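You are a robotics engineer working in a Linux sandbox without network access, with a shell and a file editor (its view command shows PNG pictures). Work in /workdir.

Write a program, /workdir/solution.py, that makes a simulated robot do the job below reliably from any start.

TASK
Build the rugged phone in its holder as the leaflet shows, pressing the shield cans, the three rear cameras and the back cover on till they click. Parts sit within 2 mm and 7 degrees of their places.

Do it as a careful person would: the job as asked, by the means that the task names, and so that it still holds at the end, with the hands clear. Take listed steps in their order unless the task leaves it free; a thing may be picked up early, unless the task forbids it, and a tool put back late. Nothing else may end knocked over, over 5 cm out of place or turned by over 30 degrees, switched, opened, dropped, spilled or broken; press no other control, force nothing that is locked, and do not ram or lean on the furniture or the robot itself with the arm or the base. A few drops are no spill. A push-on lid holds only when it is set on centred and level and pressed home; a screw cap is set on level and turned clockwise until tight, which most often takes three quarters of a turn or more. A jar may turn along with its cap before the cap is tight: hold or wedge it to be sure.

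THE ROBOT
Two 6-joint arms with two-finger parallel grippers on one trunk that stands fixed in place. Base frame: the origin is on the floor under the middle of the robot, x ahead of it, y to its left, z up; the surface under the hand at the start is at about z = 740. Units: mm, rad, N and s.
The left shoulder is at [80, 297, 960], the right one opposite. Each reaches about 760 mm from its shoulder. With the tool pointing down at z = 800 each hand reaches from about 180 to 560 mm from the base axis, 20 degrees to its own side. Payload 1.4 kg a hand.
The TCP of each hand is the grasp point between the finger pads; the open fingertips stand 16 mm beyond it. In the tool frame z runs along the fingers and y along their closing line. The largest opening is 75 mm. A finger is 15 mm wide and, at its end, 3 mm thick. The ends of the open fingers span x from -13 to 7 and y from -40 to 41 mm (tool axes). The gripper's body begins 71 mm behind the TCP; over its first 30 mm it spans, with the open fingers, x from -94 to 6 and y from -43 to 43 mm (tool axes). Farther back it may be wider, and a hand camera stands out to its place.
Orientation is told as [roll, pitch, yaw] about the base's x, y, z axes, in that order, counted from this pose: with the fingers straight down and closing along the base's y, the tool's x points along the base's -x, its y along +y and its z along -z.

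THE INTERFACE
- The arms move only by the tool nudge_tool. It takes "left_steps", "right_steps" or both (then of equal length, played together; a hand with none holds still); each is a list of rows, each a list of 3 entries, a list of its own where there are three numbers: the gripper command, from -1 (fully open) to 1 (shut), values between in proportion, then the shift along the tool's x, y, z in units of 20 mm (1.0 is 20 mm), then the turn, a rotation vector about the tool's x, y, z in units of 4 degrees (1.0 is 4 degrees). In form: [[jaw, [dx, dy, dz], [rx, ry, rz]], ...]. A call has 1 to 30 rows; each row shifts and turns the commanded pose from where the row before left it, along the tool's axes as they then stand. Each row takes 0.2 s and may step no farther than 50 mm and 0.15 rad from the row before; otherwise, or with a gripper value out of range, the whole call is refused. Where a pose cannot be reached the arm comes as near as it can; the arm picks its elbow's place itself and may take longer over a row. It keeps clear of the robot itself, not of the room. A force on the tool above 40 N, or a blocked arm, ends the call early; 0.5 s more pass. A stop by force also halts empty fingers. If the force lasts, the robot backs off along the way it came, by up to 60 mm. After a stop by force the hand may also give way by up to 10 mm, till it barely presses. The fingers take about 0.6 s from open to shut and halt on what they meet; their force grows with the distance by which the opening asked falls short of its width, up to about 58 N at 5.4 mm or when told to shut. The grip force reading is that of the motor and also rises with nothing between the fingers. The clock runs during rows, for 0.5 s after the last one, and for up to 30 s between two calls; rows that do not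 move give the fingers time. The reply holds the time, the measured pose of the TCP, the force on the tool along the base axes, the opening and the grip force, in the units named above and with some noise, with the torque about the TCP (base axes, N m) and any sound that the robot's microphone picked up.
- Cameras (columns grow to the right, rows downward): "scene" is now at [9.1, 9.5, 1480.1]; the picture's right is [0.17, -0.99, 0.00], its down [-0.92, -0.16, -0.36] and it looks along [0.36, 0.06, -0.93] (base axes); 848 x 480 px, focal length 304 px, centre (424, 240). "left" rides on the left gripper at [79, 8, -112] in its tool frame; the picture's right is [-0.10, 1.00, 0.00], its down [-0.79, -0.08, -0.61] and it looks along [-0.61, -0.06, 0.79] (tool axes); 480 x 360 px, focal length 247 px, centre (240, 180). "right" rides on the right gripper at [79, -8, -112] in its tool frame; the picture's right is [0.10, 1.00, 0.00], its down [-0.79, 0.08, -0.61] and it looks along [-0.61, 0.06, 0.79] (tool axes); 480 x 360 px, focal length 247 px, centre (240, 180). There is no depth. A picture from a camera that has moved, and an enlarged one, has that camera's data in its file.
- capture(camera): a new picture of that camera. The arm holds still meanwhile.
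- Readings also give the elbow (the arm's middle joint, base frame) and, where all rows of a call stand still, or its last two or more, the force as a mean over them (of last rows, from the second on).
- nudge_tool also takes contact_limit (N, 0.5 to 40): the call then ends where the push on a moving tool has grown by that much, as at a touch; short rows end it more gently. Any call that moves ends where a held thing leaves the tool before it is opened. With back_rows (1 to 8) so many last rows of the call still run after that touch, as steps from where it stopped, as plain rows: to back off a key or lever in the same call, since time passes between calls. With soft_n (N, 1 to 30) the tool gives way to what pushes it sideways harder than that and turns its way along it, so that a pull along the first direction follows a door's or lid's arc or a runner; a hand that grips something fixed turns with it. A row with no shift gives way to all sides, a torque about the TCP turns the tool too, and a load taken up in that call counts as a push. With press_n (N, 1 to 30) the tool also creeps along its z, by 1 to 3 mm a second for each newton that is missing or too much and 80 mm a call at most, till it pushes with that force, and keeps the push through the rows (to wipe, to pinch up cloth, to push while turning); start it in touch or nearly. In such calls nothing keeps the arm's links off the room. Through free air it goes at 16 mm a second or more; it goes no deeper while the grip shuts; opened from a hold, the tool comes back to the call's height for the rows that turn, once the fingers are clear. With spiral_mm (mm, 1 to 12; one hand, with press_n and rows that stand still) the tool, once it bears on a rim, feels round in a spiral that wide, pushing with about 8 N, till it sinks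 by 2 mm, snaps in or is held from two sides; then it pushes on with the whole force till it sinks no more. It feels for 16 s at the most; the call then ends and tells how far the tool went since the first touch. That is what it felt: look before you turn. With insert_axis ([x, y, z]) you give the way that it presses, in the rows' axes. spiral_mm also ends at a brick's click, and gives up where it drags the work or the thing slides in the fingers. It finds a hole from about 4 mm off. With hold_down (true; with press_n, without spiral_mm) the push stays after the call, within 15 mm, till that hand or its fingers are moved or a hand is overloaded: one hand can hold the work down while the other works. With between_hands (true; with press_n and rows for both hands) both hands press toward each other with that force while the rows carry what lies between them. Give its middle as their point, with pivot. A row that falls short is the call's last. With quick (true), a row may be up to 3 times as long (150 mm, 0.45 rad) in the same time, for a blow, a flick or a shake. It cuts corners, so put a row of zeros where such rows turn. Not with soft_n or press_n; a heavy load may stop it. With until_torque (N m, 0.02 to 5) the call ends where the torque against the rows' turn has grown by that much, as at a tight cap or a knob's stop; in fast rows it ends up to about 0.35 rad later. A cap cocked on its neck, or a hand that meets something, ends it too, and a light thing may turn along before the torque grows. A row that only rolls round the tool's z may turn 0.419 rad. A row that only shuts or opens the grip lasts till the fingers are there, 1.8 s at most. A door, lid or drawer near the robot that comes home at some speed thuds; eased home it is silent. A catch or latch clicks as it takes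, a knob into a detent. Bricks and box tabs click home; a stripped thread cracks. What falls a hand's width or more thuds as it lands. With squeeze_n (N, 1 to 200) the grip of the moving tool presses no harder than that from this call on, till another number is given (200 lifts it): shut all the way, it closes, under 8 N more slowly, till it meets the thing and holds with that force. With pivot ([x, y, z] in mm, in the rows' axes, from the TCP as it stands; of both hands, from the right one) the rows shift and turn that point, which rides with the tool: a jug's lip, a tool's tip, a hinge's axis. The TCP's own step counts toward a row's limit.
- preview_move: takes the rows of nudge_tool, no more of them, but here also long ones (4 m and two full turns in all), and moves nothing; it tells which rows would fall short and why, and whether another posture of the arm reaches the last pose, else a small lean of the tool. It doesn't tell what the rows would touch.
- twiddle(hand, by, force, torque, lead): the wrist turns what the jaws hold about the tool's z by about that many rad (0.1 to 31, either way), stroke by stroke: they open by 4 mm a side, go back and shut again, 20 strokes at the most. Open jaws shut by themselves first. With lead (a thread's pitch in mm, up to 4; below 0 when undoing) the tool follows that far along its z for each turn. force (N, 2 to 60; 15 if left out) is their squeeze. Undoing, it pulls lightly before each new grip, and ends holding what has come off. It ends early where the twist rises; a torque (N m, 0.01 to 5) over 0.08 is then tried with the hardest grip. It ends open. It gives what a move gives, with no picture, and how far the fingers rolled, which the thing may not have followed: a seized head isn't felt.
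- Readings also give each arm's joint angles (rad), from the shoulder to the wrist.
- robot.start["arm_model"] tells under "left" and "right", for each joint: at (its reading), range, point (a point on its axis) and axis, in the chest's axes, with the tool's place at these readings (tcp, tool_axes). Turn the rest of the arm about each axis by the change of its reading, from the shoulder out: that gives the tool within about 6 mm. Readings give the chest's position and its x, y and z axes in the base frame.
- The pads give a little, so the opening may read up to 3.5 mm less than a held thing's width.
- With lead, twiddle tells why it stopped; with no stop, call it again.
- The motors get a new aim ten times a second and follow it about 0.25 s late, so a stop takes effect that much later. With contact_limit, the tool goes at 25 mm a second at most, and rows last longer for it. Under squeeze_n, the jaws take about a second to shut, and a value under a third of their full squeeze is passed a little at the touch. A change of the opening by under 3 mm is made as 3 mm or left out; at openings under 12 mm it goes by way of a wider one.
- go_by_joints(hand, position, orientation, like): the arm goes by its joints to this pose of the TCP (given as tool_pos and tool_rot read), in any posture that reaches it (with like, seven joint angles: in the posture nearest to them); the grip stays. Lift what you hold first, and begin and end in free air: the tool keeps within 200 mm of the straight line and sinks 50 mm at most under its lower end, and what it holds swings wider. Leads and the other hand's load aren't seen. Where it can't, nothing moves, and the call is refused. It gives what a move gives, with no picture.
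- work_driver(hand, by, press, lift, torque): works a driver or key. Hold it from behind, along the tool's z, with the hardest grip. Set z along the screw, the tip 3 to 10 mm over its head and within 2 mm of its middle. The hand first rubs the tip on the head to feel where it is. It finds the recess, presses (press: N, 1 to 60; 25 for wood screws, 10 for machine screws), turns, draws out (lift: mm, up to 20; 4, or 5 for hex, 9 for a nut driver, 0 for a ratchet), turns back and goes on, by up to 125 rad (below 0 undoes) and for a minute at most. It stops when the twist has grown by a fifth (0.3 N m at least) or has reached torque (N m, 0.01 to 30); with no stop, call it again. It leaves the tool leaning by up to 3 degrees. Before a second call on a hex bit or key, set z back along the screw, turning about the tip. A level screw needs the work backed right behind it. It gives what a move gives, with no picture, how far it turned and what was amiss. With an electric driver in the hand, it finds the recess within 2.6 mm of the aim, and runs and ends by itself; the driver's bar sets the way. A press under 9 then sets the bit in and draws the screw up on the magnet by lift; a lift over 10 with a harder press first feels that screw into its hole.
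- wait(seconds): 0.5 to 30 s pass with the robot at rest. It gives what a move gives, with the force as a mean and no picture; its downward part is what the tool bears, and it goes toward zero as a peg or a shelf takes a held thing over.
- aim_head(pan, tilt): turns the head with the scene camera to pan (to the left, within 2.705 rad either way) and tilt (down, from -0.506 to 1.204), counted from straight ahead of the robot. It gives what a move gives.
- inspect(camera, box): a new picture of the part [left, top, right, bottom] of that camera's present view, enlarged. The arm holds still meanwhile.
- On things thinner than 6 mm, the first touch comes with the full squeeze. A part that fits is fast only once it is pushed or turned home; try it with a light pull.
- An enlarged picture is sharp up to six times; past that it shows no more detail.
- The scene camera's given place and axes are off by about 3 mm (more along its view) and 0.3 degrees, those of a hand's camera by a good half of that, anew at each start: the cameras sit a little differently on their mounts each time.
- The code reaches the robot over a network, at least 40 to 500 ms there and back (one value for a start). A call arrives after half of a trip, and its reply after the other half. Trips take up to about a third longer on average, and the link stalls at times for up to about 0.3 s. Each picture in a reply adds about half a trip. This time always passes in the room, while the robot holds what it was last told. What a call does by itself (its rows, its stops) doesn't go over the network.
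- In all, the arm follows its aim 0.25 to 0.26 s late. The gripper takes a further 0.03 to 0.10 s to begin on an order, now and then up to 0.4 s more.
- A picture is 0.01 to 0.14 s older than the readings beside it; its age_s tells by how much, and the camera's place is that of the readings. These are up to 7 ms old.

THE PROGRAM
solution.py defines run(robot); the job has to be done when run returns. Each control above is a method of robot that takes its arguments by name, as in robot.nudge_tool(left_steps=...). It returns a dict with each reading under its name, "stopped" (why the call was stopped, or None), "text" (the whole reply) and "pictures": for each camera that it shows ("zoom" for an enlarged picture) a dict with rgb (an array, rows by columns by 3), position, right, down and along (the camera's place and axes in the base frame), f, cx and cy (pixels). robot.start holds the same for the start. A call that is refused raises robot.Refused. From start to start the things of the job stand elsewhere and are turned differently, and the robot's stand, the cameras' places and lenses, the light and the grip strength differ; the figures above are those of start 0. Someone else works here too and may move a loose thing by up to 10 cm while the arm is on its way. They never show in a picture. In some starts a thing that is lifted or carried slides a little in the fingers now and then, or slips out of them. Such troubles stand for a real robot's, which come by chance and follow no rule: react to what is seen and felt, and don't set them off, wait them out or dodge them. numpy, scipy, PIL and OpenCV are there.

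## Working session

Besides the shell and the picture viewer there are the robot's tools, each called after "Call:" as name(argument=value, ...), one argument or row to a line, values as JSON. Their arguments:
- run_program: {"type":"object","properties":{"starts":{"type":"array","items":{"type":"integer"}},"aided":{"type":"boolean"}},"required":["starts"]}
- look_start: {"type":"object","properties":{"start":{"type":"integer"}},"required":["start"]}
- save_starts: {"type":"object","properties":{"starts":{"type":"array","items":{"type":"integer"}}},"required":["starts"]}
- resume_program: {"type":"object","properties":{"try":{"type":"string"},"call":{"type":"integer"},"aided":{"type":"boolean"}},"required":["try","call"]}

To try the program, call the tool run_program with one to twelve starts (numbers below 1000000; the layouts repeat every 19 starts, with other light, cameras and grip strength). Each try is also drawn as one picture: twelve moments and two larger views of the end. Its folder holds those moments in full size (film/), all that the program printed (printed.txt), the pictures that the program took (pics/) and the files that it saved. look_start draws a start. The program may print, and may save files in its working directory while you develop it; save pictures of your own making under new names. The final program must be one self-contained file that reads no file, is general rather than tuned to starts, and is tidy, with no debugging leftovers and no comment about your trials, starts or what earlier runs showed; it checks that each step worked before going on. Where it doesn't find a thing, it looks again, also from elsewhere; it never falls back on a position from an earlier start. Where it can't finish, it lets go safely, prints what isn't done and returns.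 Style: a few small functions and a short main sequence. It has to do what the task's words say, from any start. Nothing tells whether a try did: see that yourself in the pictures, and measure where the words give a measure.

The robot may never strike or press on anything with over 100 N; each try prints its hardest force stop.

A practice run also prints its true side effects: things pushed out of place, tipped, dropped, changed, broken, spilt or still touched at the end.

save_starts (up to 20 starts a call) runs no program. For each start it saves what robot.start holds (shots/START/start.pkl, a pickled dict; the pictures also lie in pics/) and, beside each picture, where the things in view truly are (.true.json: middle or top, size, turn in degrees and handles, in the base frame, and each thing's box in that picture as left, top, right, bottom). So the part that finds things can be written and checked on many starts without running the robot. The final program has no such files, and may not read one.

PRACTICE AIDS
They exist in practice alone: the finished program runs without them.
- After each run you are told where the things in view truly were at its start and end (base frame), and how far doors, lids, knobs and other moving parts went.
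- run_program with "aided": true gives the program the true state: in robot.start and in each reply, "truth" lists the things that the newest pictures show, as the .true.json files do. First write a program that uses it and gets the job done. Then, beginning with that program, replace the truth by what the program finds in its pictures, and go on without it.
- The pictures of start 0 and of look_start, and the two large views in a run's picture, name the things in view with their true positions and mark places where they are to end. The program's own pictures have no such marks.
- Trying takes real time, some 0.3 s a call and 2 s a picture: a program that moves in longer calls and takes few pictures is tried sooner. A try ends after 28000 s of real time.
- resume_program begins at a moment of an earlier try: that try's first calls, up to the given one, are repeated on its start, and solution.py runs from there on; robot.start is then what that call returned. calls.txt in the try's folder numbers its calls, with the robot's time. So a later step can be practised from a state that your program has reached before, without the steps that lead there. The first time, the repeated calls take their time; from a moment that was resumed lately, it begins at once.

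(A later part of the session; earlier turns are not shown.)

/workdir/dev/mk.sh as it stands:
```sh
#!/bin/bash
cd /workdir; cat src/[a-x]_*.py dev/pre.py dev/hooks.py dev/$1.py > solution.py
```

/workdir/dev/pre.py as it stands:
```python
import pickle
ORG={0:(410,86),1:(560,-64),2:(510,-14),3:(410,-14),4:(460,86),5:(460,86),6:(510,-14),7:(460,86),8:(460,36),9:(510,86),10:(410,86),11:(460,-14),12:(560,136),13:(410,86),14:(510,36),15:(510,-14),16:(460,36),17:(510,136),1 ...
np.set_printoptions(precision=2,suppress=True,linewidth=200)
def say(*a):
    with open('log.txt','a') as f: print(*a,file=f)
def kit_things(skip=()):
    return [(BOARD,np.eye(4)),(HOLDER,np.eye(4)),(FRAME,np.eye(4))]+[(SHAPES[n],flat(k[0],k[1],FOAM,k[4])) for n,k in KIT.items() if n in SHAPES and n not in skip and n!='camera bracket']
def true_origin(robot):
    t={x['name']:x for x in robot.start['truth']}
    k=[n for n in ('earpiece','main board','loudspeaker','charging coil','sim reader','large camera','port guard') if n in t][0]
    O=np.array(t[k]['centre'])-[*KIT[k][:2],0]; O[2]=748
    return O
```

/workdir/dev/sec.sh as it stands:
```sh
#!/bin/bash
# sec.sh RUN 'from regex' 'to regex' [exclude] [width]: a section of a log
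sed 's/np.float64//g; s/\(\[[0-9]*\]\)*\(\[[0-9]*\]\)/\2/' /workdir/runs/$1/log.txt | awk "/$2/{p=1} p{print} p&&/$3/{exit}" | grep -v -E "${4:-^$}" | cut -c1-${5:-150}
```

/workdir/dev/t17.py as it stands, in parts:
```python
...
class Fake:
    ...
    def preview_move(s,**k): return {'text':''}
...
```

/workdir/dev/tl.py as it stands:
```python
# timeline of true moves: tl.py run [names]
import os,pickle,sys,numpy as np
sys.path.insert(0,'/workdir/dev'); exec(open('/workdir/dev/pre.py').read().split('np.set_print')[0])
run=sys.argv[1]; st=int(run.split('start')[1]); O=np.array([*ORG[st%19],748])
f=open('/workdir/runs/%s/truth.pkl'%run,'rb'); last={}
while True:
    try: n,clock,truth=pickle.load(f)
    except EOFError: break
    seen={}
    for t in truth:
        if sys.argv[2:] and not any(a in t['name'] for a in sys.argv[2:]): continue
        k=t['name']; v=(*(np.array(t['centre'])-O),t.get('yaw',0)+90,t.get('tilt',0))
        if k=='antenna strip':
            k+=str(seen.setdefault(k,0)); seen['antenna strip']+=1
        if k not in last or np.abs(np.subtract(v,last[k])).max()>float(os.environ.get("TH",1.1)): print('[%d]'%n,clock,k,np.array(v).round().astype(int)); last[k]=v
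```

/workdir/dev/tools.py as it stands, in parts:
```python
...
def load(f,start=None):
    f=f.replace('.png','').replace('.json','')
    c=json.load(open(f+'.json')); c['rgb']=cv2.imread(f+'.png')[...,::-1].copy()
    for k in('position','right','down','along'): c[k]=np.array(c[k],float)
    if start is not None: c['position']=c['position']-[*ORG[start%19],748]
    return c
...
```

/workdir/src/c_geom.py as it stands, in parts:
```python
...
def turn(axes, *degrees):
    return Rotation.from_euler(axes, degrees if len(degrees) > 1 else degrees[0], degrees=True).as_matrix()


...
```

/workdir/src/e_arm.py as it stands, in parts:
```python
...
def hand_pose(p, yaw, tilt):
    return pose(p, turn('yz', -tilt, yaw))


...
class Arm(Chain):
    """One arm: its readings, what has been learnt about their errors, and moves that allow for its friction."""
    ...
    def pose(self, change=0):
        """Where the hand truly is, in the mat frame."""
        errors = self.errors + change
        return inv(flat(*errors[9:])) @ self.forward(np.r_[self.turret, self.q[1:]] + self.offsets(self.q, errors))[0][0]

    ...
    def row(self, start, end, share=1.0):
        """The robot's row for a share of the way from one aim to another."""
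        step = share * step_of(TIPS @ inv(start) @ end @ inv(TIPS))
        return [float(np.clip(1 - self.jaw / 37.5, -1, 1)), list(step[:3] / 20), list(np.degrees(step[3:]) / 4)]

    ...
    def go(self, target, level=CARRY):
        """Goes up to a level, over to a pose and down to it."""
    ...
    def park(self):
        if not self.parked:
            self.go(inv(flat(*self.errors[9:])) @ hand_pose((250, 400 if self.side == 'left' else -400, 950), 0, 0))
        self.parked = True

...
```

```bash
cd /workdir && dev/sec.sh 043_start22 'DONE vibration' 'DONE port guard' 'search|level|settle' 130 | head -58; python3 dev/tl.py 043_start22 guard port sim | awk '{n=substr($1,2)+0} n>=60'| tail -22
```

```text
DONE vibration motor 1069
sim reader right 0 5 cost 0.2 [(22.0), (12.0)]  clock 984.2
[65]    see [0.82 0.82] 0.86 [ 0.12 -0.15 -0.01] [-0.   0.1  0.1]
FAILED sim reader a pose is out of reach [('left', 46.9), ('right', 36.7)] False
[70]   examined sim reader [0.82 0.26 0.82 0.26] [ -21.72 -255.08    7.88] 88.8 lean 4.0 evidence 0.51 ground [0.   7.85]
AGAIN sim reader [ -48.14 -198.45   -7.56] [ 0.1  0.1 90. ]
sim reader right 0 5 cost 0.2 [(22.0), (12.0)]  clock 1008.5
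[72]    see [0.83 0.82] 0.84 [ 0.11  0.04 -0.01] [-0.   0.  -0.1]
[73]    see [0.84 0.83] 0.84 [-0.02 -0.04 -0.01] [-0.   0.  -0.1]
  gripped 13.9 of 15 in hand [ 0.22 -1.3  -0.34] [-0.22 -0.08 -0.08]
  down 0 rim 1.5 1.7 [0.7  0.66] [ 0.23 -0.18 -0.34] [0.3 0.1 0.1] F [0.2 0.2 6.1]  width 13.9
[74]    see [0.69 0.67] 0.72 [-0.28 -0.05  0.03] [-1.3 -1.6 -0.8]
  left [-0.06 -0.23  0.03] [-1.3 -1.6 -0.7]
DONE sim reader 1130
charge port board right 90 10 cost 0.23 [(22.0), (12.0)]  clock 1052.8
[75]    see [0.83 0.82] 0.69 [-0.31 -0.01  0.01] [ 0.1  0.1 -0. ]
[76]    see [0.87 0.85] 0.57 [-0.19 -0.04  0.01] [0.1 0.1 0.1]
  gripped 45.6 of 46 in hand [ 0.13 -0.1   0.18] [-0.03 -0.08  0.06]
  down 0 rim 8.0 1.7 [0.72 0.6 ] [0.09 0.34 1.01] [ 0.1  0.1 -0. ] F [0.8 0.9 7.4]  width 45.2
[77]    see [0.72 0.62] 0.44 [ 0.07 -0.17  0.04] [-0.8  1.3  1. ] ev 0.29
  left [0.09 0.34 0.  ] [ 0.  0. -0.]
FAILED charge port board the charge port board lies amiss [('left', 46.9), ('right', 58.1)] False
[82]   examined charge port board [0.41 0.06 0.38 0.09] [  0.22 -74.1   17.46] 0.1 lean 0.3 evidence 0.21 ground [15.4 15.4]
DONE charge port board 1186
port guard right 90 5 cost 0.2 [(22.0), (12.0)]  clock 1104.1
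[83]    see [0.77 0.65] 0.88 [ 0.02 -0.6   0.01] [0.1 0.  0.1]
[84]    see [0.72 0.67] 0.41 [-0.06 -0.15  0.01] [ 0.  0. -0.] ev 0.5
[85]    see [0.72 0.54] 0.7 [-0.14  0.17 -0.01] [-0.1 -0.   0. ]
[86]    see [0.71 0.55] 0.66 [ 0.5  -0.05 -0.  ] [-0.1 -0.   0.1]
FAILED port guard a pose is out of reach [('left', 46.9), ('right', 72.1)] False
[91]   examined port guard [0.68 0.03 0.55 0.05] [-127.   -315.03    7.96] 0.1 lean 1.5 evidence 0.52 ground [0.   7.85]
AGAIN port guard [-126.99 -240.96  -10.92] [-0.1 -0.1  0.1]
port guard right 90 5 cost 0.2 [(22.0), (12.0)]  clock 1151.1
[93]    see [0.76 0.65] 0.94 [-0.   -0.62 -0.  ] [ 0.2 -0.  -0.2]
[94]    see [0.71 0.56] 0.67 [ 0.1  -0.06 -0.  ] [-0.1  0.   0. ]
[95]    see [0.72 0.57] 0.65 [-0.17  0.01 -0.  ] [-0.2 -0.   0.1]
[96]    see [0.73 0.58] 0.81 [ 0.45 -0.25  0.  ] [ 0.1  0.  -0.1]
  gripped 1.0 of 50 in hand [-0.6  -0.16  0.1 ] [ 0.17  0.26 -0.04]
FAILED port guard the fingers missed the port guard [('left', 46.9), ('right', 1.0)] True
[101]   examined port guard [0.84 0.03 0.69 0.03] [-129.75 -316.3     6.26] 1.2 lean 4.9 evidence 0.49 ground [0.   7.85]
AGAIN port guard [-129.75 -242.2   -12.59] [ 0.6 -4.9  1.2]
    body right 0 [-138.85 -316.36    4.02] 1 10
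    body right 40 [-138.85 -316.36    4.02] 1 10
    body right 90 [-138.85 -316.36    4.02] 1 10
port guard right 0 -5 cost 3.31 [(22.0), (5.0)]  clock 1201.5
[102]    see [0.79 0.83] 1.0 [-0.05  0.04 -0.  ] [ 0.  -0.1 -0.1]
[103]    see [0.82 0.84] 0.97 [ 0.1  -0.01 -0.01] [ 0. -0.  0.]
  gripped 12.9 of 14 in hand [-0.15  0.12 -0.32] [-0.03  0.1   0.11]
  down 0 rim 6.6 1.7 [0.72 0.68] [-0.64 -0.46  0.27] [ 0.1  0.3 -0.1] F [1.2 0.7 5.4]  width 12.9
[104]    see [0.73 0.68] 0.95 [ 0.11 -0.15  0.2 ] [ 0.4 -1.  -0.2]
  left [-0.53 -0.6   0.2 ] [ 0.4 -1.  -0.2]
DONE port guard 1309
[73] None sim reader [ 28 -59  31   0   1]
[73] None sim reader [ 26 -57  19   0   0]
[76] None charge port board [  1 -74  37   0   1]
[76] None charge port board [  0 -74  20   0   0]
[96] None port guard [-130 -316    9    1    5]
[103] None port guard [  3 -74  38   0   2]
[103] None port guard [ -1 -75  22   0   0]
[118] None port guard [  1 -73  22   0   0]
```

```bash
cd /workdir && dev/sec.sh 043_start20 'DONE short' 'DONE large' 'search|level|settle' 130 | head -30;  dev/sec.sh 043_start20 'DONE near' 'DONE battery' 'search|level|see|settle' 130 | head -30; grep -B12 -A6 "press right 36" runs/043_start22/log.txt | grep -v settle | cut -c1-130
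```

```text
DONE short shield can 650
large camera left 270 35 cost 5.05 [(22.0), (12.0)]  clock 511.2
[51]    see [0.59 0.65] 0.31 [-0.21  0.12  0.  ] [ 0.   0.  -0.5] ev 0.14
FAILED large camera the large camera is not where it was [('left', 38.9), ('right', 0.0)] False
[56]   examined large camera [0.77 0.77 0.77 0.77] [-97.32 224.96   8.24] -0.1 lean 0.6 evidence 0.43 ground [0.   7.85]
AGAIN large camera [-76.14 170.3  -11.54] [-0.1  0.1  0.5]
large camera left 270 35 cost 4.97 [(22.0), (12.0)]  clock 602.4
[58]    see [0.59 0.65] 0.32 [-0.18  0.21  0.  ] [ 0.   0.1 -0.5] ev 0.13
[59]    see [0.61 0.62] 0.25 [-0.15 -1.08  0.  ] [ 0.  0. -0.] ev 0.08
[60]    see [0.58 0.62] 0.2 [-0.13 -0.88  0.  ] [ 0.   0.  -0.1] ev 0.08
  gripped 16.0 of 17 in hand [-0.63 -0.64 -0.28] [-0.02  0.14 -0.04]
  down 0 rim 2.5 2.3 [0.65 0.57] [ 0.4  -0.2   1.42] [-0.6  0.3 -0.2] F [-2.5  1.2  5.2]  width 16.0
[61]    see [0.64 0.56] 0.37 [-0.47 -0.7   0.09] [ 0.1  0.8 -1.8] ev -0.27
  left [ 0.4 -0.2  1.2] [-0.1  0.1 -0.2]
FAILED large camera the large camera lies amiss [('left', 28.9), ('right', 0.0)] False
[66]   examined large camera [0.78 0.78 0.78 0.77] [-22.05  53.84  21.17] -1.6 lean 2.1 evidence 0.42 ground [19.24 19.27]
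  on [-0.44  0.07 -1.52]
  press right 15 True [-0.5  0.4  6.1]
DONE large camera 771
DONE near antenna strip 1450
battery right 270 -15 cost 3.16 [(21.0), (12.0)]  clock 1372.5
FAILED battery a pose is out of reach [('left', 46.9), ('right', 75.0)] False
[115]   examined battery [0.88 0.31 0.62 0.3 ] [  12.91 -169.9     7.9 ] -0.0 lean 0.2 evidence 0.64 ground [0.   7.85]
AGAIN battery [  12.94 -159.9    -7.54] [ 0.2 -0.  -0. ]
battery right 270 -15 cost 3.15 [(21.0), (12.0)]  clock 1404.6
  gripped 53.0 of 54 in hand [ 0.51 -1.37 -2.78] [-0.08  0.08 -0.2 ]
  down 0 rim 9.4 1.7 [0.58 0.57] [-0.11 -0.27 -0.15] [ 0.  -0.2  0.4] F [0.6 0.4 3.2]  width 53.0
  left [-0.06  0.01  0.08] [ 0.6 -0.3  0.4]
DONE battery 1536
  on [ 0.21 -0.34 -1.77]
  press right 22 False [2.1 1.7 7.3]
  on [ 0.03 -0.42 -1.89]
  press right 29 False [1.3 0.7 7.8]
  on [ 0.67 -0.32 -2.09]
STOP stopped in row 10 (right hand): the arm was blocked (hand on something outside); the commanded pose is now the measured one [
  press right 36 False [-2.6 -3.8  0.7]
AGAIN small camera [-0.2  -0.31  1.22] [0.2 0.7 4.7]
small camera left 270 5 cost 1.65 [np.float64(8.0), np.float64(8.0)]  clock 639.4
[47]    see [0.6  0.59] 0.78 [ 0.02 -0.18 -0.  ] [-0.  -0.   0.9]
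```

```bash
cd /workdir && dev/sec.sh 043_start38 'search back' 'main board' 'level|settle|tips|first|mount' 130 | head -8; dev/sec.sh 043_start38 'DONE small' 'no grip' 'level|settle' 130 | awk '/body/{b++; if(b%6!=1) next} {print}' | head -40; python3 dev/tl.py 043_start38 bracket cover; python3 - <<'EOF'
import pickle,numpy as np
s=pickle.load(open('/workdir/shots/0/start.pkl','rb')); m=s['arm_model']['left']
np.set_printoptions(precision=2,suppress=True)
print(np.array(m['range']).T); print(np.array(m['point'])); print(m['at'])
EOF
```

```text
[3]  search back cover [-124.4    0.     0. ] 0.393 [-195.17   44.62    0.  ] -6
[8]   examined back cover [0.8  0.18 0.52 0.19] [-195.04   43.78   -0.65] -5.8 lean 0.2 evidence 0.62 ground [0. 0.]
[10]  search camera bracket [-132.  160.    0.] 0.308 [-194.31  198.46    0.  ] 72
[15]   examined camera bracket [0.03 0.03 0.   0.  ] [-207.38  198.58  -18.49] 72.4 lean 11.8 evidence 0.35 ground [0. 0.]
  not found: this is not the camera bracket
[16]  search camera bracket [-150   90    0] 0.173 [-255.38   54.62    0.  ] -96
    body left 0 [-223.38   54.32   49.9 ] -90 10
    body left 40 [-223.38   54.32   49.9 ] -90 10
DONE small camera 733
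    body left 0 [-200.39  278.05   -2.55] 70 0
camera bracket left 0 -5 cost 3.05 [(22.0), (12.0)]  clock 638.2
    body left 0 [-192.68  277.24   18.21] 70 5
[57]   examined camera bracket [0.57 0.03 0.44 0.05] [-191.54  279.57    1.4 ] 69.8 lean 0.7 evidence 0.54 ground [0. 0.]
AGAIN camera bracket [-191.25  233.03  -18.83] [ 0.2 -0.2 69.9]
    body left 90 [-199.77  279.1    -2.58] 70 0
    body left 90 [-200.07  278.28   -1.83] 70 5
    body left 90 [-199.28  280.44   -1.71] 70 10
    body left 90 [-199.05  281.05   -1.23] 70 15
    body left 90 [-201.35  274.75    0.28] 70 20
    body left 90 [-199.77  279.1    -2.59] 70 0
    body left 90 [-200.07  278.28   -1.89] 70 5
    body left 90 [-199.28  280.44   -1.71] 70 10
    body left 90 [-201.35  274.75    0.13] 70 20
    body left 90 [-201.74  273.69    0.77] 70 25
    body left 90 [-202.11  272.67    1.38] 70 30
    body left 90 [-197.99  283.96   -1.17] -110 10
FAILED camera bracket no grip suits the camera bracket [('left', 75.0), ('right', 75.0)] False
[0] None camera bracket [-194  197    3   70    0]
[10] None camera bracket [-192  280    3   70    0]
[[-2.58 -1.54  0.    0.03 -1.54  0.03 -2.06]
 [ 3.02  2.06  0.    3.05  1.54  3.11  2.06]]
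[[ 60.  300.  -40.9]
 [ 79.8 297.4   0. ]
 [ 79.8 297.4   0. ]
 [ 85.6 296.7 263.9]
 [335.5 264.4 253. ]
 [375.  259.3 179.1]
 [336.  264.7 143.7]]
[0.12846, 0.02199, 0.0, 1.8326, 1.28247, 1.58005, 0.1227]
```

```bash
cd /workdir && cat > dev/e24.py <<'EOF'
def run(robot):
    arms=[Arm(robot,s) for s in ('left','right')]
    for a in arms: a.errors[9:12]=0,0,748; a.park()
    arm=arms[0]; rec=[]
    arm.go(hand_pose((400,290,60),0,0))
    for y in (150,290,400):
      for yaw in (-110,-90,-70,-45,-20,0,20,45,70,90,110):
        for tilt in (-30,-20,-10,0,15,30):
          for side in (0,15) if abs(yaw)>=70 else (0,):
            R=turn('y',side)@turn('yz',-tilt,yaw)
            aims=[arm.aim]+[pose((x,y,750),R) for x in np.arange(320,179,-5.)]
            t=robot.preview_move(left_steps=[arm.row(a,b) for a,b in zip(aims,aims[1:])])['text']
            rec.append((y,yaw,tilt,side,t))
    pickle.dump(rec,open('rec.pkl','wb'))
EOF
dev/mk.sh e24; grep -E "^camera bracket|body" runs/043_start22/log.txt | head -8 | cut -c1-150; python3 dev/tl.py 043_start22 bracket | head -4
```

```text
camera bracket left 180 -5 cost 4.41 [np.float64(22.0), 12] ('via', array([-140.,  260.,    0.]), np.float64(75.0)) clock 771.7
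camera bracket left 0 0 cost 0.43 [np.float64(22.0), np.float64(12.0)]  clock 836.2
    body right 0 [-138.85 -316.36    4.02] 1 10
    body right 40 [-138.85 -316.36    4.02] 1 10
    body right 90 [-138.85 -316.36    4.02] 1 10
[0] None camera bracket [-171  247    3  168    0]
[52] None camera bracket [-140  260   12   75    0]
[52] None camera bracket [-141  260    3   75    0]
[55] None camera bracket [ 1 47 41  0  1]
```

Call:
run_program(
  starts=[0],
  aided=true,
)

```text
start 0: the program ran to its end; ended at 151 s after 317 calls; force stops 0; side effects: none; picture: runs/045_start0/film.png
truly, at the start (base frame, mm): earpiece middle [453.0, 311.0, 759.0], turned 0.0 degrees; selfie camera middle [453.0, 361.0, 759.0], turned -90.0 degrees; headphone socket middle [453.0, 408.0, 759.0], turned -90.0 degrees; vibration motor middle [453.0, -229.0, 759.0], turned -90.0 degrees; sim reader middle [388.0, -169.0, 759.0], turned 0.0 degrees; antenna strip middle [398.0, -229.0, 759.0], turned -90.0 degrees; antenna strip middle [353.0, -229.0, 759.0], turned -90.0 degrees; main board middle [413.0, 246.0, 758.0], turned -90.0 degrees; camera bracket middle [216.0, 283.0, 751.0], turned -20.0 degrees; charge port board middle [283.0, -169.0, 758.0], turned -90.0 degrees; port guard middle [283.0, -229.0, 759.0], turned -90.0 degrees; flat battery middle [423.0, -82.0, 760.0], turned -90.0 degrees; charging coil middle [288.0, -84.0, 758.0], turned -90.0 degrees; long shield can middle [383.0, 311.0, 758.0], turned -90.0 degrees; short shield can middle [383.0, 361.0, 758.0], turned 0.0 degrees; large camera middle [313.0, 311.0, 760.0], turned -90.0 degrees
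truly, at the end (base frame, mm): earpiece middle [453.0, 311.0, 759.0], turned 0.0 degrees; headphone socket middle [453.0, 408.0, 759.0], turned -90.0 degrees; loudspeaker middle [453.0, -169.0, 759.0], turned -90.0 degrees; sim reader middle [388.0, -169.0, 759.0], turned 0.0 degrees; antenna strip middle [398.0, -229.0, 759.0], turned -90.0 degrees; antenna strip middle [353.0, -229.0, 759.0], turned -90.0 degrees; main board middle [413.0, 246.0, 758.0], turned -90.0 degrees; camera bracket middle [216.0, 283.0, 751.0], turned -20.0 degrees; charge port board middle [283.0, -169.0, 758.0], turned -90.0 degrees; port guard middle [283.0, -229.0, 759.0], turned -90.0 degrees; flat battery middle [423.0, -82.0, 760.0], turned -90.0 degrees; charging coil middle [288.0, -84.0, 758.0], turned -90.0 degrees; long shield can middle [383.0, 311.0, 758.0], turned -90.0 degrees; short shield can middle [383.0, 361.0, 758.0], turned 0.0 degrees; large camera middle [313.0, 311.0, 760.0], turned -90.0 degrees; medium camera middle [313.0, 361.0, 760.0], turned -90.0 degrees
```

```bash
cd /workdir && python3 - <<'EOF'
import pickle
rec=pickle.load(open('/workdir/runs/045_start0/rec.pkl','rb'))
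for r in rec[100:104]+rec[150:152]: print(r[:4],r[4][:500])
EOF
```

```text
(150, 110, 30, 0) left hand would fall short: row 1, 2, 3, 4, 5, 6, 7, 8, 9, 10, 11, 12, 13, 14, 15, 16, 17, 18, 19, 20, 21, 22, 23, 24, 25, 26, 27, 28, 29 (row 1: joint 6 at its end (1 is at the shoulder); short by 37.0 mm and 0.401 rad; no clear posture reaches the last pose from here)
(150, 110, 30, 15) left hand would fall short: row 1, 2, 3, 4, 5, 6, 7, 8, 9, 10, 11, 12, 13, 14, 15, 16, 17, 18, 19, 20, 21, 22, 23, 24, 25, 26, 27, 28, 29 (row 1: joint 6 at its end (1 is at the shoulder); short by 32.0 mm and 0.332 rad; no clear posture reaches the last pose from here)
(290, -110, -30, 0) left hand would fall short: row 15, 16, 17, 18, 19, 20, 21, 22, 23, 24, 25, 26, 27, 28, 29 (row 15: the arm would meet the robot's body; short by 6.0 mm and 0.0 rad; no clear posture reaches the last pose from here)
(290, -110, -30, 15) left hand would fall short: row 15, 16, 17, 18, 19, 20, 21, 22, 23, 24, 25, 26, 27, 28, 29 (row 15: the arm would meet the robot's body; short by 4.0 mm and 0.0 rad; no clear posture reaches the last pose from here)
(290, 0, -30, 0) every row is in reach
(290, 0, -20, 0) every row is in reach
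```

```bash
cd /workdir && wc -l src/*.py && cat src/a_head.py src/b_model.py src/c_geom.py
```

```text
    6 src/a_head.py
  144 src/b_model.py
   44 src/c_geom.py
  303 src/d_vision.py
  351 src/e_arm.py
  145 src/f_plan.py
  328 src/g_job.py
 1321 total
from contextlib import suppress

import cv2
import numpy as np
from scipy.spatial.transform import Rotation


# ---------------------------------------------------------------- shapes
# Lengths are in mm. The "mat frame" has its origin on the mat under the phone's middle, x across the phone and
# y toward its camera end. A shape is a list of upright solids, turned as the part lies in the phone.

MAT, TABLE, PINK, NAVY = (85, 145, 200), (165, 160, 150), (230, 175, 185), (40, 50, 110)
WHITE, SILVER, STEEL, GREY = (232, 228, 212), (205, 203, 200), (120, 145, 170), (135, 135, 137)
DARK, CHARCOAL, BLACK, ORANGE, BROWN = (70, 70, 70), (60, 60, 60), (50, 50, 50), (228, 128, 48), (150, 75, 30)
PCB, GREEN, RED, BLUE, GOLD = (42, 72, 145), (35, 115, 55), (235, 95, 85), (65, 100, 195), (205, 165, 75)
FOAM, FLOOR, PCB_TOP, WALL, PIN_TOP = 7.85, 15.4, 1.45, 2.5, 26.5
SIDES = (-1, 1)


def box(x, y, sx, sy, z0, z1, top, side=None, corner=0.0):
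    """One solid: middle, half sizes, heights, corner radius, colour of its top and of its sides."""
    return [[x, y, sx / 2, sy / 2, z0, z1, corner, *top, *(side or np.multiply(top, 0.75))]]


def disc(x, y, d, z0, z1, top, side=None):
    return box(x, y, d, d, z0, z1, top, side, d / 2)


def label(x, y, sx, sy, z, colour, corner=0.0):
    return box(x, y, sx, sy, z - 0.3, z + 0.05, colour, colour, corner)


def dot(x, y, d, z, colour):
    return label(x, y, d, d, z, colour, d / 2)


def join(shapes):
    return sum(shapes, [])


def fence(x, y, sx, sy, z0, z1, thick, colour, side):
    """Four walls round an opening of sx by sy."""
    return join(box(x + s * (sx + thick) / 2, y, thick, sy + 2 * thick, z0, z1, colour, side)
                + box(x, y + s * (sy + thick) / 2, sx, thick, z0, z1, colour, side) for s in SIDES)


def pocket(x, y, sx, sy, floor=ORANGE, wall=BROWN):
    return label(x, y, sx + 0.5, sy + 0.5, FLOOR, floor) + fence(x, y, sx + 0.5, sy + 0.5, FLOOR, FLOOR + 1.5, 1.1, GREY, wall) \
        + fence(x, y, sx + 2.7, sy + 2.7, FLOOR, FLOOR + WALL, 0.4, GREY, GREY)


def socket(x, y, sx, sy):
    top = PCB_TOP + WALL
    return label(x, y, sx + 0.8, sy + 0.8, PCB_TOP, BLACK) + fence(x, y, sx + 0.8, sy + 0.8, PCB_TOP, top - 1.15, 0.9, SILVER, BLACK) \
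        + fence(x, y, sx + 2.6, sy + 2.6, top - 1.2, top, 0.35, SILVER, SILVER) + fence(x, y, sx + 3.3, sy + 3.3, PCB_TOP, top, 0.03, SILVER, PCB)


def lens(size, ring):
    return box(0, 0, size - 0.15, size - 0.15, 0, 5.7, SILVER, STEEL, 1) + label(0, 0, size - 1.45, size - 1.45, 6.45, BLACK) \
        + disc(0, 0, size - 2.3, 6.5, 8.35, ring) + dot(0, 0, size - 4.55, 8.35, BLACK) + dot(0, 0, size * 0.29, 8.4, NAVY)


def can(size, columns, colour, side):
    return box(0, 0, size - 0.2, 9.8, 0, 3.7, colour, side, 1) \
        + join(dot(4 * k - 2 * columns + 2, 2 * s, 0.95, 3.95, DARK) for k in range(columns) for s in SIDES)


def window(x0, x1, x, size):
    """The strip of the bracket's plate from x0 to x1, with a square window at x."""
    return join(box((a + b) / 2, 0, b - a, 35, 3.9, 5.5, CHARCOAL) for a, b in ((x0, x - size / 2), (x + size / 2, x1))) \
        + join(box(x, (a + b) / 2, size, b - a, 3.9, 5.5, CHARCOAL) for a, b in ((-17.5, 6.5 - size / 2), (6.5 + size / 2, 17.5)))


MAT_SHAPE = box(-62.2, 0, 328.6, 698.8, -8, 0, MAT, (150, 130, 90), 5)
MAT_MIDDLE = np.array([*MAT_SHAPE[0][:2], 0])
GRID_X, GRID_Y = np.arange(-197, 84, 20.0), np.arange(-330, 331, 20.0)
HOLDER = box(0, 0, 108, 198, 0, 11.55, WHITE, (170, 175, 170), 7) + join(
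    box(45.25 * a, 78.4 * b, 6.1, 30, 11.55, 14.8, WHITE) + box(26.8 * a, 90.3 * b, 30.9, 6.1, 11.55, 14.8, WHITE) for a in SIDES for b in SIDES)
FRAME = box(0, 0, 81.8, 171.9, 11.55, FLOOR, GREY, BLACK, 10) + join(
    box(38.1 * s, 0, 1.5, 151.5, FLOOR, FLOOR + WALL, GREY, DARK) + box(0, 83.1 * s, 61.5, 1.5, FLOOR, FLOOR + WALL, GREY, DARK) for s in SIDES) \
    + pocket(26, 74, 12, 12) + pocket(0, 74, 20, 12) + pocket(-26, 74, 15, 12) + pocket(26.25, -56.5, 17.5, 15) + pocket(-21, -56.5, 28, 15) \
    + pocket(32.6, 14, 5, 20) + pocket(-32.6, -34, 5, 20) + pocket(0, -10, 54, 70, DARK, BLACK) + dot(5, -56.5, 13.5, FLOOR + 1.45, ORANGE) \
    + join(disc(x, y, 2.9, FLOOR, 25.4, GOLD, (150, 105, 30)) for x, y in ((30, 36.5), (-32.5, 36.5), (32.5, -34), (-32.5, 14), (17, -72), (-12, -72)))
ANTENNA = box(0, 0, 4.95, 20, 0, 6.15, GREEN, corner=1) + join(label(0, 4.72 * k, 3.1, 3.1, 6.2, (240, 210, 110)) for k in (-1.5, -0.5, 0.5, 1.5))
SHAPES = {
    'main board': box(0, 0, 71.9, 35, 0, PCB_TOP, PCB, corner=2) + socket(22.5, 6.5, 12, 12) + socket(1, 6.5, 14, 14)
    + socket(-23, 6.5, 17, 17) + socket(14, -10.5, 17, 10) + socket(-16, -10.5, 24, 10),
    'headphone socket': box(0, 0, 14.95, 11.9, 0, 6.3, WHITE, corner=1) + label(0, 0, 5.4, 11.3, 6.35, BLACK),
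    'earpiece': box(0, 0, 19.75, 11.75, 0, 6.35, BLACK, corner=1) + label(0, 0, 16.1, 8.55, 6.4, (150, 150, 145), 2),
    'selfie camera': box(0, 0, 11.8, 11.8, 0, 5.3, BLACK, corner=1) + disc(0, 0, 8, 5.3, 6.9, BLACK) + dot(0, 0, 2.6, 6.9, NAVY),
    'long shield can': can(24, 5, SILVER, STEEL),
    'short shield can': can(17, 3, GOLD, (115, 115, 70)),
    'large camera': lens(17, BLACK),
    'medium camera': lens(14, BLUE),
    'small camera': lens(12, (200, 55, 45)),
    'camera bracket': window(-36, -10, -23, 18.6) + window(-10, 12, 1, 15.6) + window(12, 36, 22.5, 13.6),
    'loudspeaker': box(0, 0, 27.75, 14.7, 0, 6.8, BLACK, corner=1) + label(0, 0, 22.55, 10.6, 6.85, (150, 150, 145), 2.5),
    'vibration motor': disc(0, 0, 12.9, 0, 6, (170, 170, 165), STEEL) + dot(0, 0, 9.1, 6.55, BLUE),
    'sim reader': box(0, 0, 17.25, 14.65, 0, 5.8, SILVER, STEEL, 1) + label(0, 0, 14.75, 6.05, 5.9, (85, 80, 65)),
    'charge port board': box(0, 0, 46, 14, 0, PCB_TOP, PCB, corner=1) + box(0.1, -3.3, 8.6, 7.6, PCB_TOP, 4.35, (185, 180, 172), GREY, 1),
    'port guard': box(0, 0, 50, 14.1, 3.9, 5.45, WHITE, corner=1.5) + join(box(21.7 * s, 0, 1.5, 11.7, 0, 3.9, WHITE) for s in SIDES)
    + dot(17, 2.1, 3.9, 5.45, GREY) + dot(-12, 2.1, 3.9, 5.45, GREY),
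    'far antenna strip': ANTENNA,
    'near antenna strip': ANTENNA,
    'battery': box(0, 0, 53.9, 70.1, 0, 7, (215, 212, 212), (160, 170, 185), 2) + label(0, 30.45, 52.3, 7.65, 7, RED)
    + box(0, 36.6, 12, 3.8, 0.8, 4.3, (205, 125, 50)),
    'charging coil': box(0, 0, 72, 56, 0, 1.4, DARK, corner=2.5) + disc(0, 0, 41.6, 1.4, 4.4, (190, 120, 70), (110, 60, 30)) + dot(0, 0, 16.6, 4.4, DARK),
    'back cover': box(0, 0, 82, 172, 0, 14.5, (225, 115, 60), (160, 70, 30), 9) + box(0, 54.2, 68.4, 24, 14.5, 15.6, BLACK, corner=4)
    + box(0, -3, 25.5, 70, 14.5, 23.5, BLACK, corner=4),
}
# The kit's foam blocks: middle, size, and the turn in degrees of the part that belongs on each.
KIT = {
    'main board': (3, 160, 49.8, 21.8, 0), 'headphone socket': (43, 322, 12, 9, 0), 'earpiece': (43, 225, 9, 17, 90),
    'selfie camera': (43, 275, 9, 9, 0), 'long shield can': (-27, 225, 21, 7, 0), 'short shield can': (-27, 275, 7, 14, 90),
    'large camera': (-97, 225, 14, 14, 0), 'medium camera': (-97, 275, 11, 11, 0), 'small camera': (-97, 322, 9, 9, 0),
    'camera bracket': (-132, 160, 69.9, 30, 0), 'loudspeaker': (43, -255, 25, 12, 0), 'vibration motor': (43, -315, 10, 10, 0),
    'sim reader': (-22, -255, 12, 14.5, 90), 'charge port board': (-127, -255, 35.9, 9.9, 0), 'port guard': (-127, -315, 45.9, 10.8, 0),
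    'far antenna strip': (-12, -315, 4.9, 17, 0), 'near antenna strip': (-57, -315, 4.9, 17, 0),
    'battery': (13, -170, 39.9, 54, 0), 'charging coil': (-122, -170, 53.9, 40, 0),
}
BOARD = MAT_SHAPE + join(box(x, y, sx, sy, 0, FOAM, PINK, (185, 140, 160)) for x, y, sx, sy, _ in KIT.values())
# The parts in the leaflet's order: the place in the phone, the part that it is measured from, the width to grip
# across x and across y (0: not that way), and how far above its underside the fingers end.
PARTS = {
    'main board': ((0, 47.5, 17.5), None, (0, 35), -0.4),
    'headphone socket': ((-26, 74, FLOOR), None, (15, 12), 2.9),
    'earpiece': ((0, 74, FLOOR), None, (20, 12), 2.9),
    'selfie camera': ((26, 74, FLOOR), None, (12, 12), 3.0),
    'long shield can': ((-16, -10.5, PCB_TOP), 'main board', (24, 10), 1.5),
    'short shield can': ((14, -10.5, PCB_TOP), 'main board', (17, 10), 1.5),
    'large camera': ((-23, 6.5, PCB_TOP), 'main board', (17, 17), 2.6),
    'medium camera': ((1, 6.5, PCB_TOP), 'main board', (14, 14), 2.6),
    'small camera': ((22.5, 6.5, PCB_TOP), 'main board', (12, 12), 2.6),
    'camera bracket': ((0, 47.5, 17.4 + PCB_TOP), None, (0, 35), 3.4),
    'loudspeaker': ((-21, -56.5, FLOOR), None, (28, 15), 3.2),
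    'vibration motor': ((5, -56.5, FLOOR), None, (13, 13), 2.8),
    'sim reader': ((26.25, -56.5, FLOOR), None, (17.5, 15), 2.7),
    'charge port board': ((0, -74.1, 17.4), None, (46, 14), -0.6),
    'port guard': ((0, -74.1, 17.4 + PCB_TOP), None, (50, 14), 3.4),
    'far antenna strip': ((32.6, 14, FLOOR), None, (5, 20), 2.9),
    'near antenna strip': ((-32.6, -34, FLOOR), None, (5, 20), 2.9),
    'battery': ((0, -10, FLOOR), None, (54, 70), 2.8),
    'charging coil': ((0, -10, FLOOR + 7), None, (41.6, 41.6), 1.9),
    'back cover': ((0, 0, FLOOR), None, (25.5, 0), 16),
}
ROUND = ('vibration motor', 'charging coil')
FIRM = (BOARD, HOLDER, FRAME, SHAPES['main board'])
LONG = ('battery', 'back cover')
THIN = ('main board', 'charge port board')
CLICKS = ('long shield can', 'short shield can', 'large camera', 'medium camera', 'small camera', 'back cover')
# ---------------------------------------------------------------- poses

def pose(p=(0, 0, 0), rotation=np.eye(3)):
    T = np.eye(4)
    T[:3, :3], T[:3, 3] = rotation, p
    return T


def turn(axes, *degrees):
    return Rotation.from_euler(axes, degrees if len(degrees) > 1 else degrees[0], degrees=True).as_matrix()


def flat(x, y, z, yaw=0.0):
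    return pose((x, y, z), turn('z', yaw))


def inv(T):
    return pose(-T[:3, :3].T @ T[:3, 3], T[:3, :3].T)


def carry(T, points):
    return np.asarray(points, float) @ T[:3, :3].T + T[:3, 3]


def step_pose(step):
    return pose(step[:3], Rotation.from_rotvec(step[3:]).as_matrix())


def step_of(T):
    return np.r_[T[:3, 3], Rotation.from_matrix(T[:3, :3]).as_rotvec()]


def yaw_of(T):
    return np.degrees(np.arctan2(T[1, 0], T[0, 0]))


def lean_of(T):
    return np.degrees(np.arccos(np.clip(T[2, 2], -1, 1)))


def unit(v):
    return v / (np.linalg.norm(v, axis=-1, keepdims=True) + 1e-9)
```

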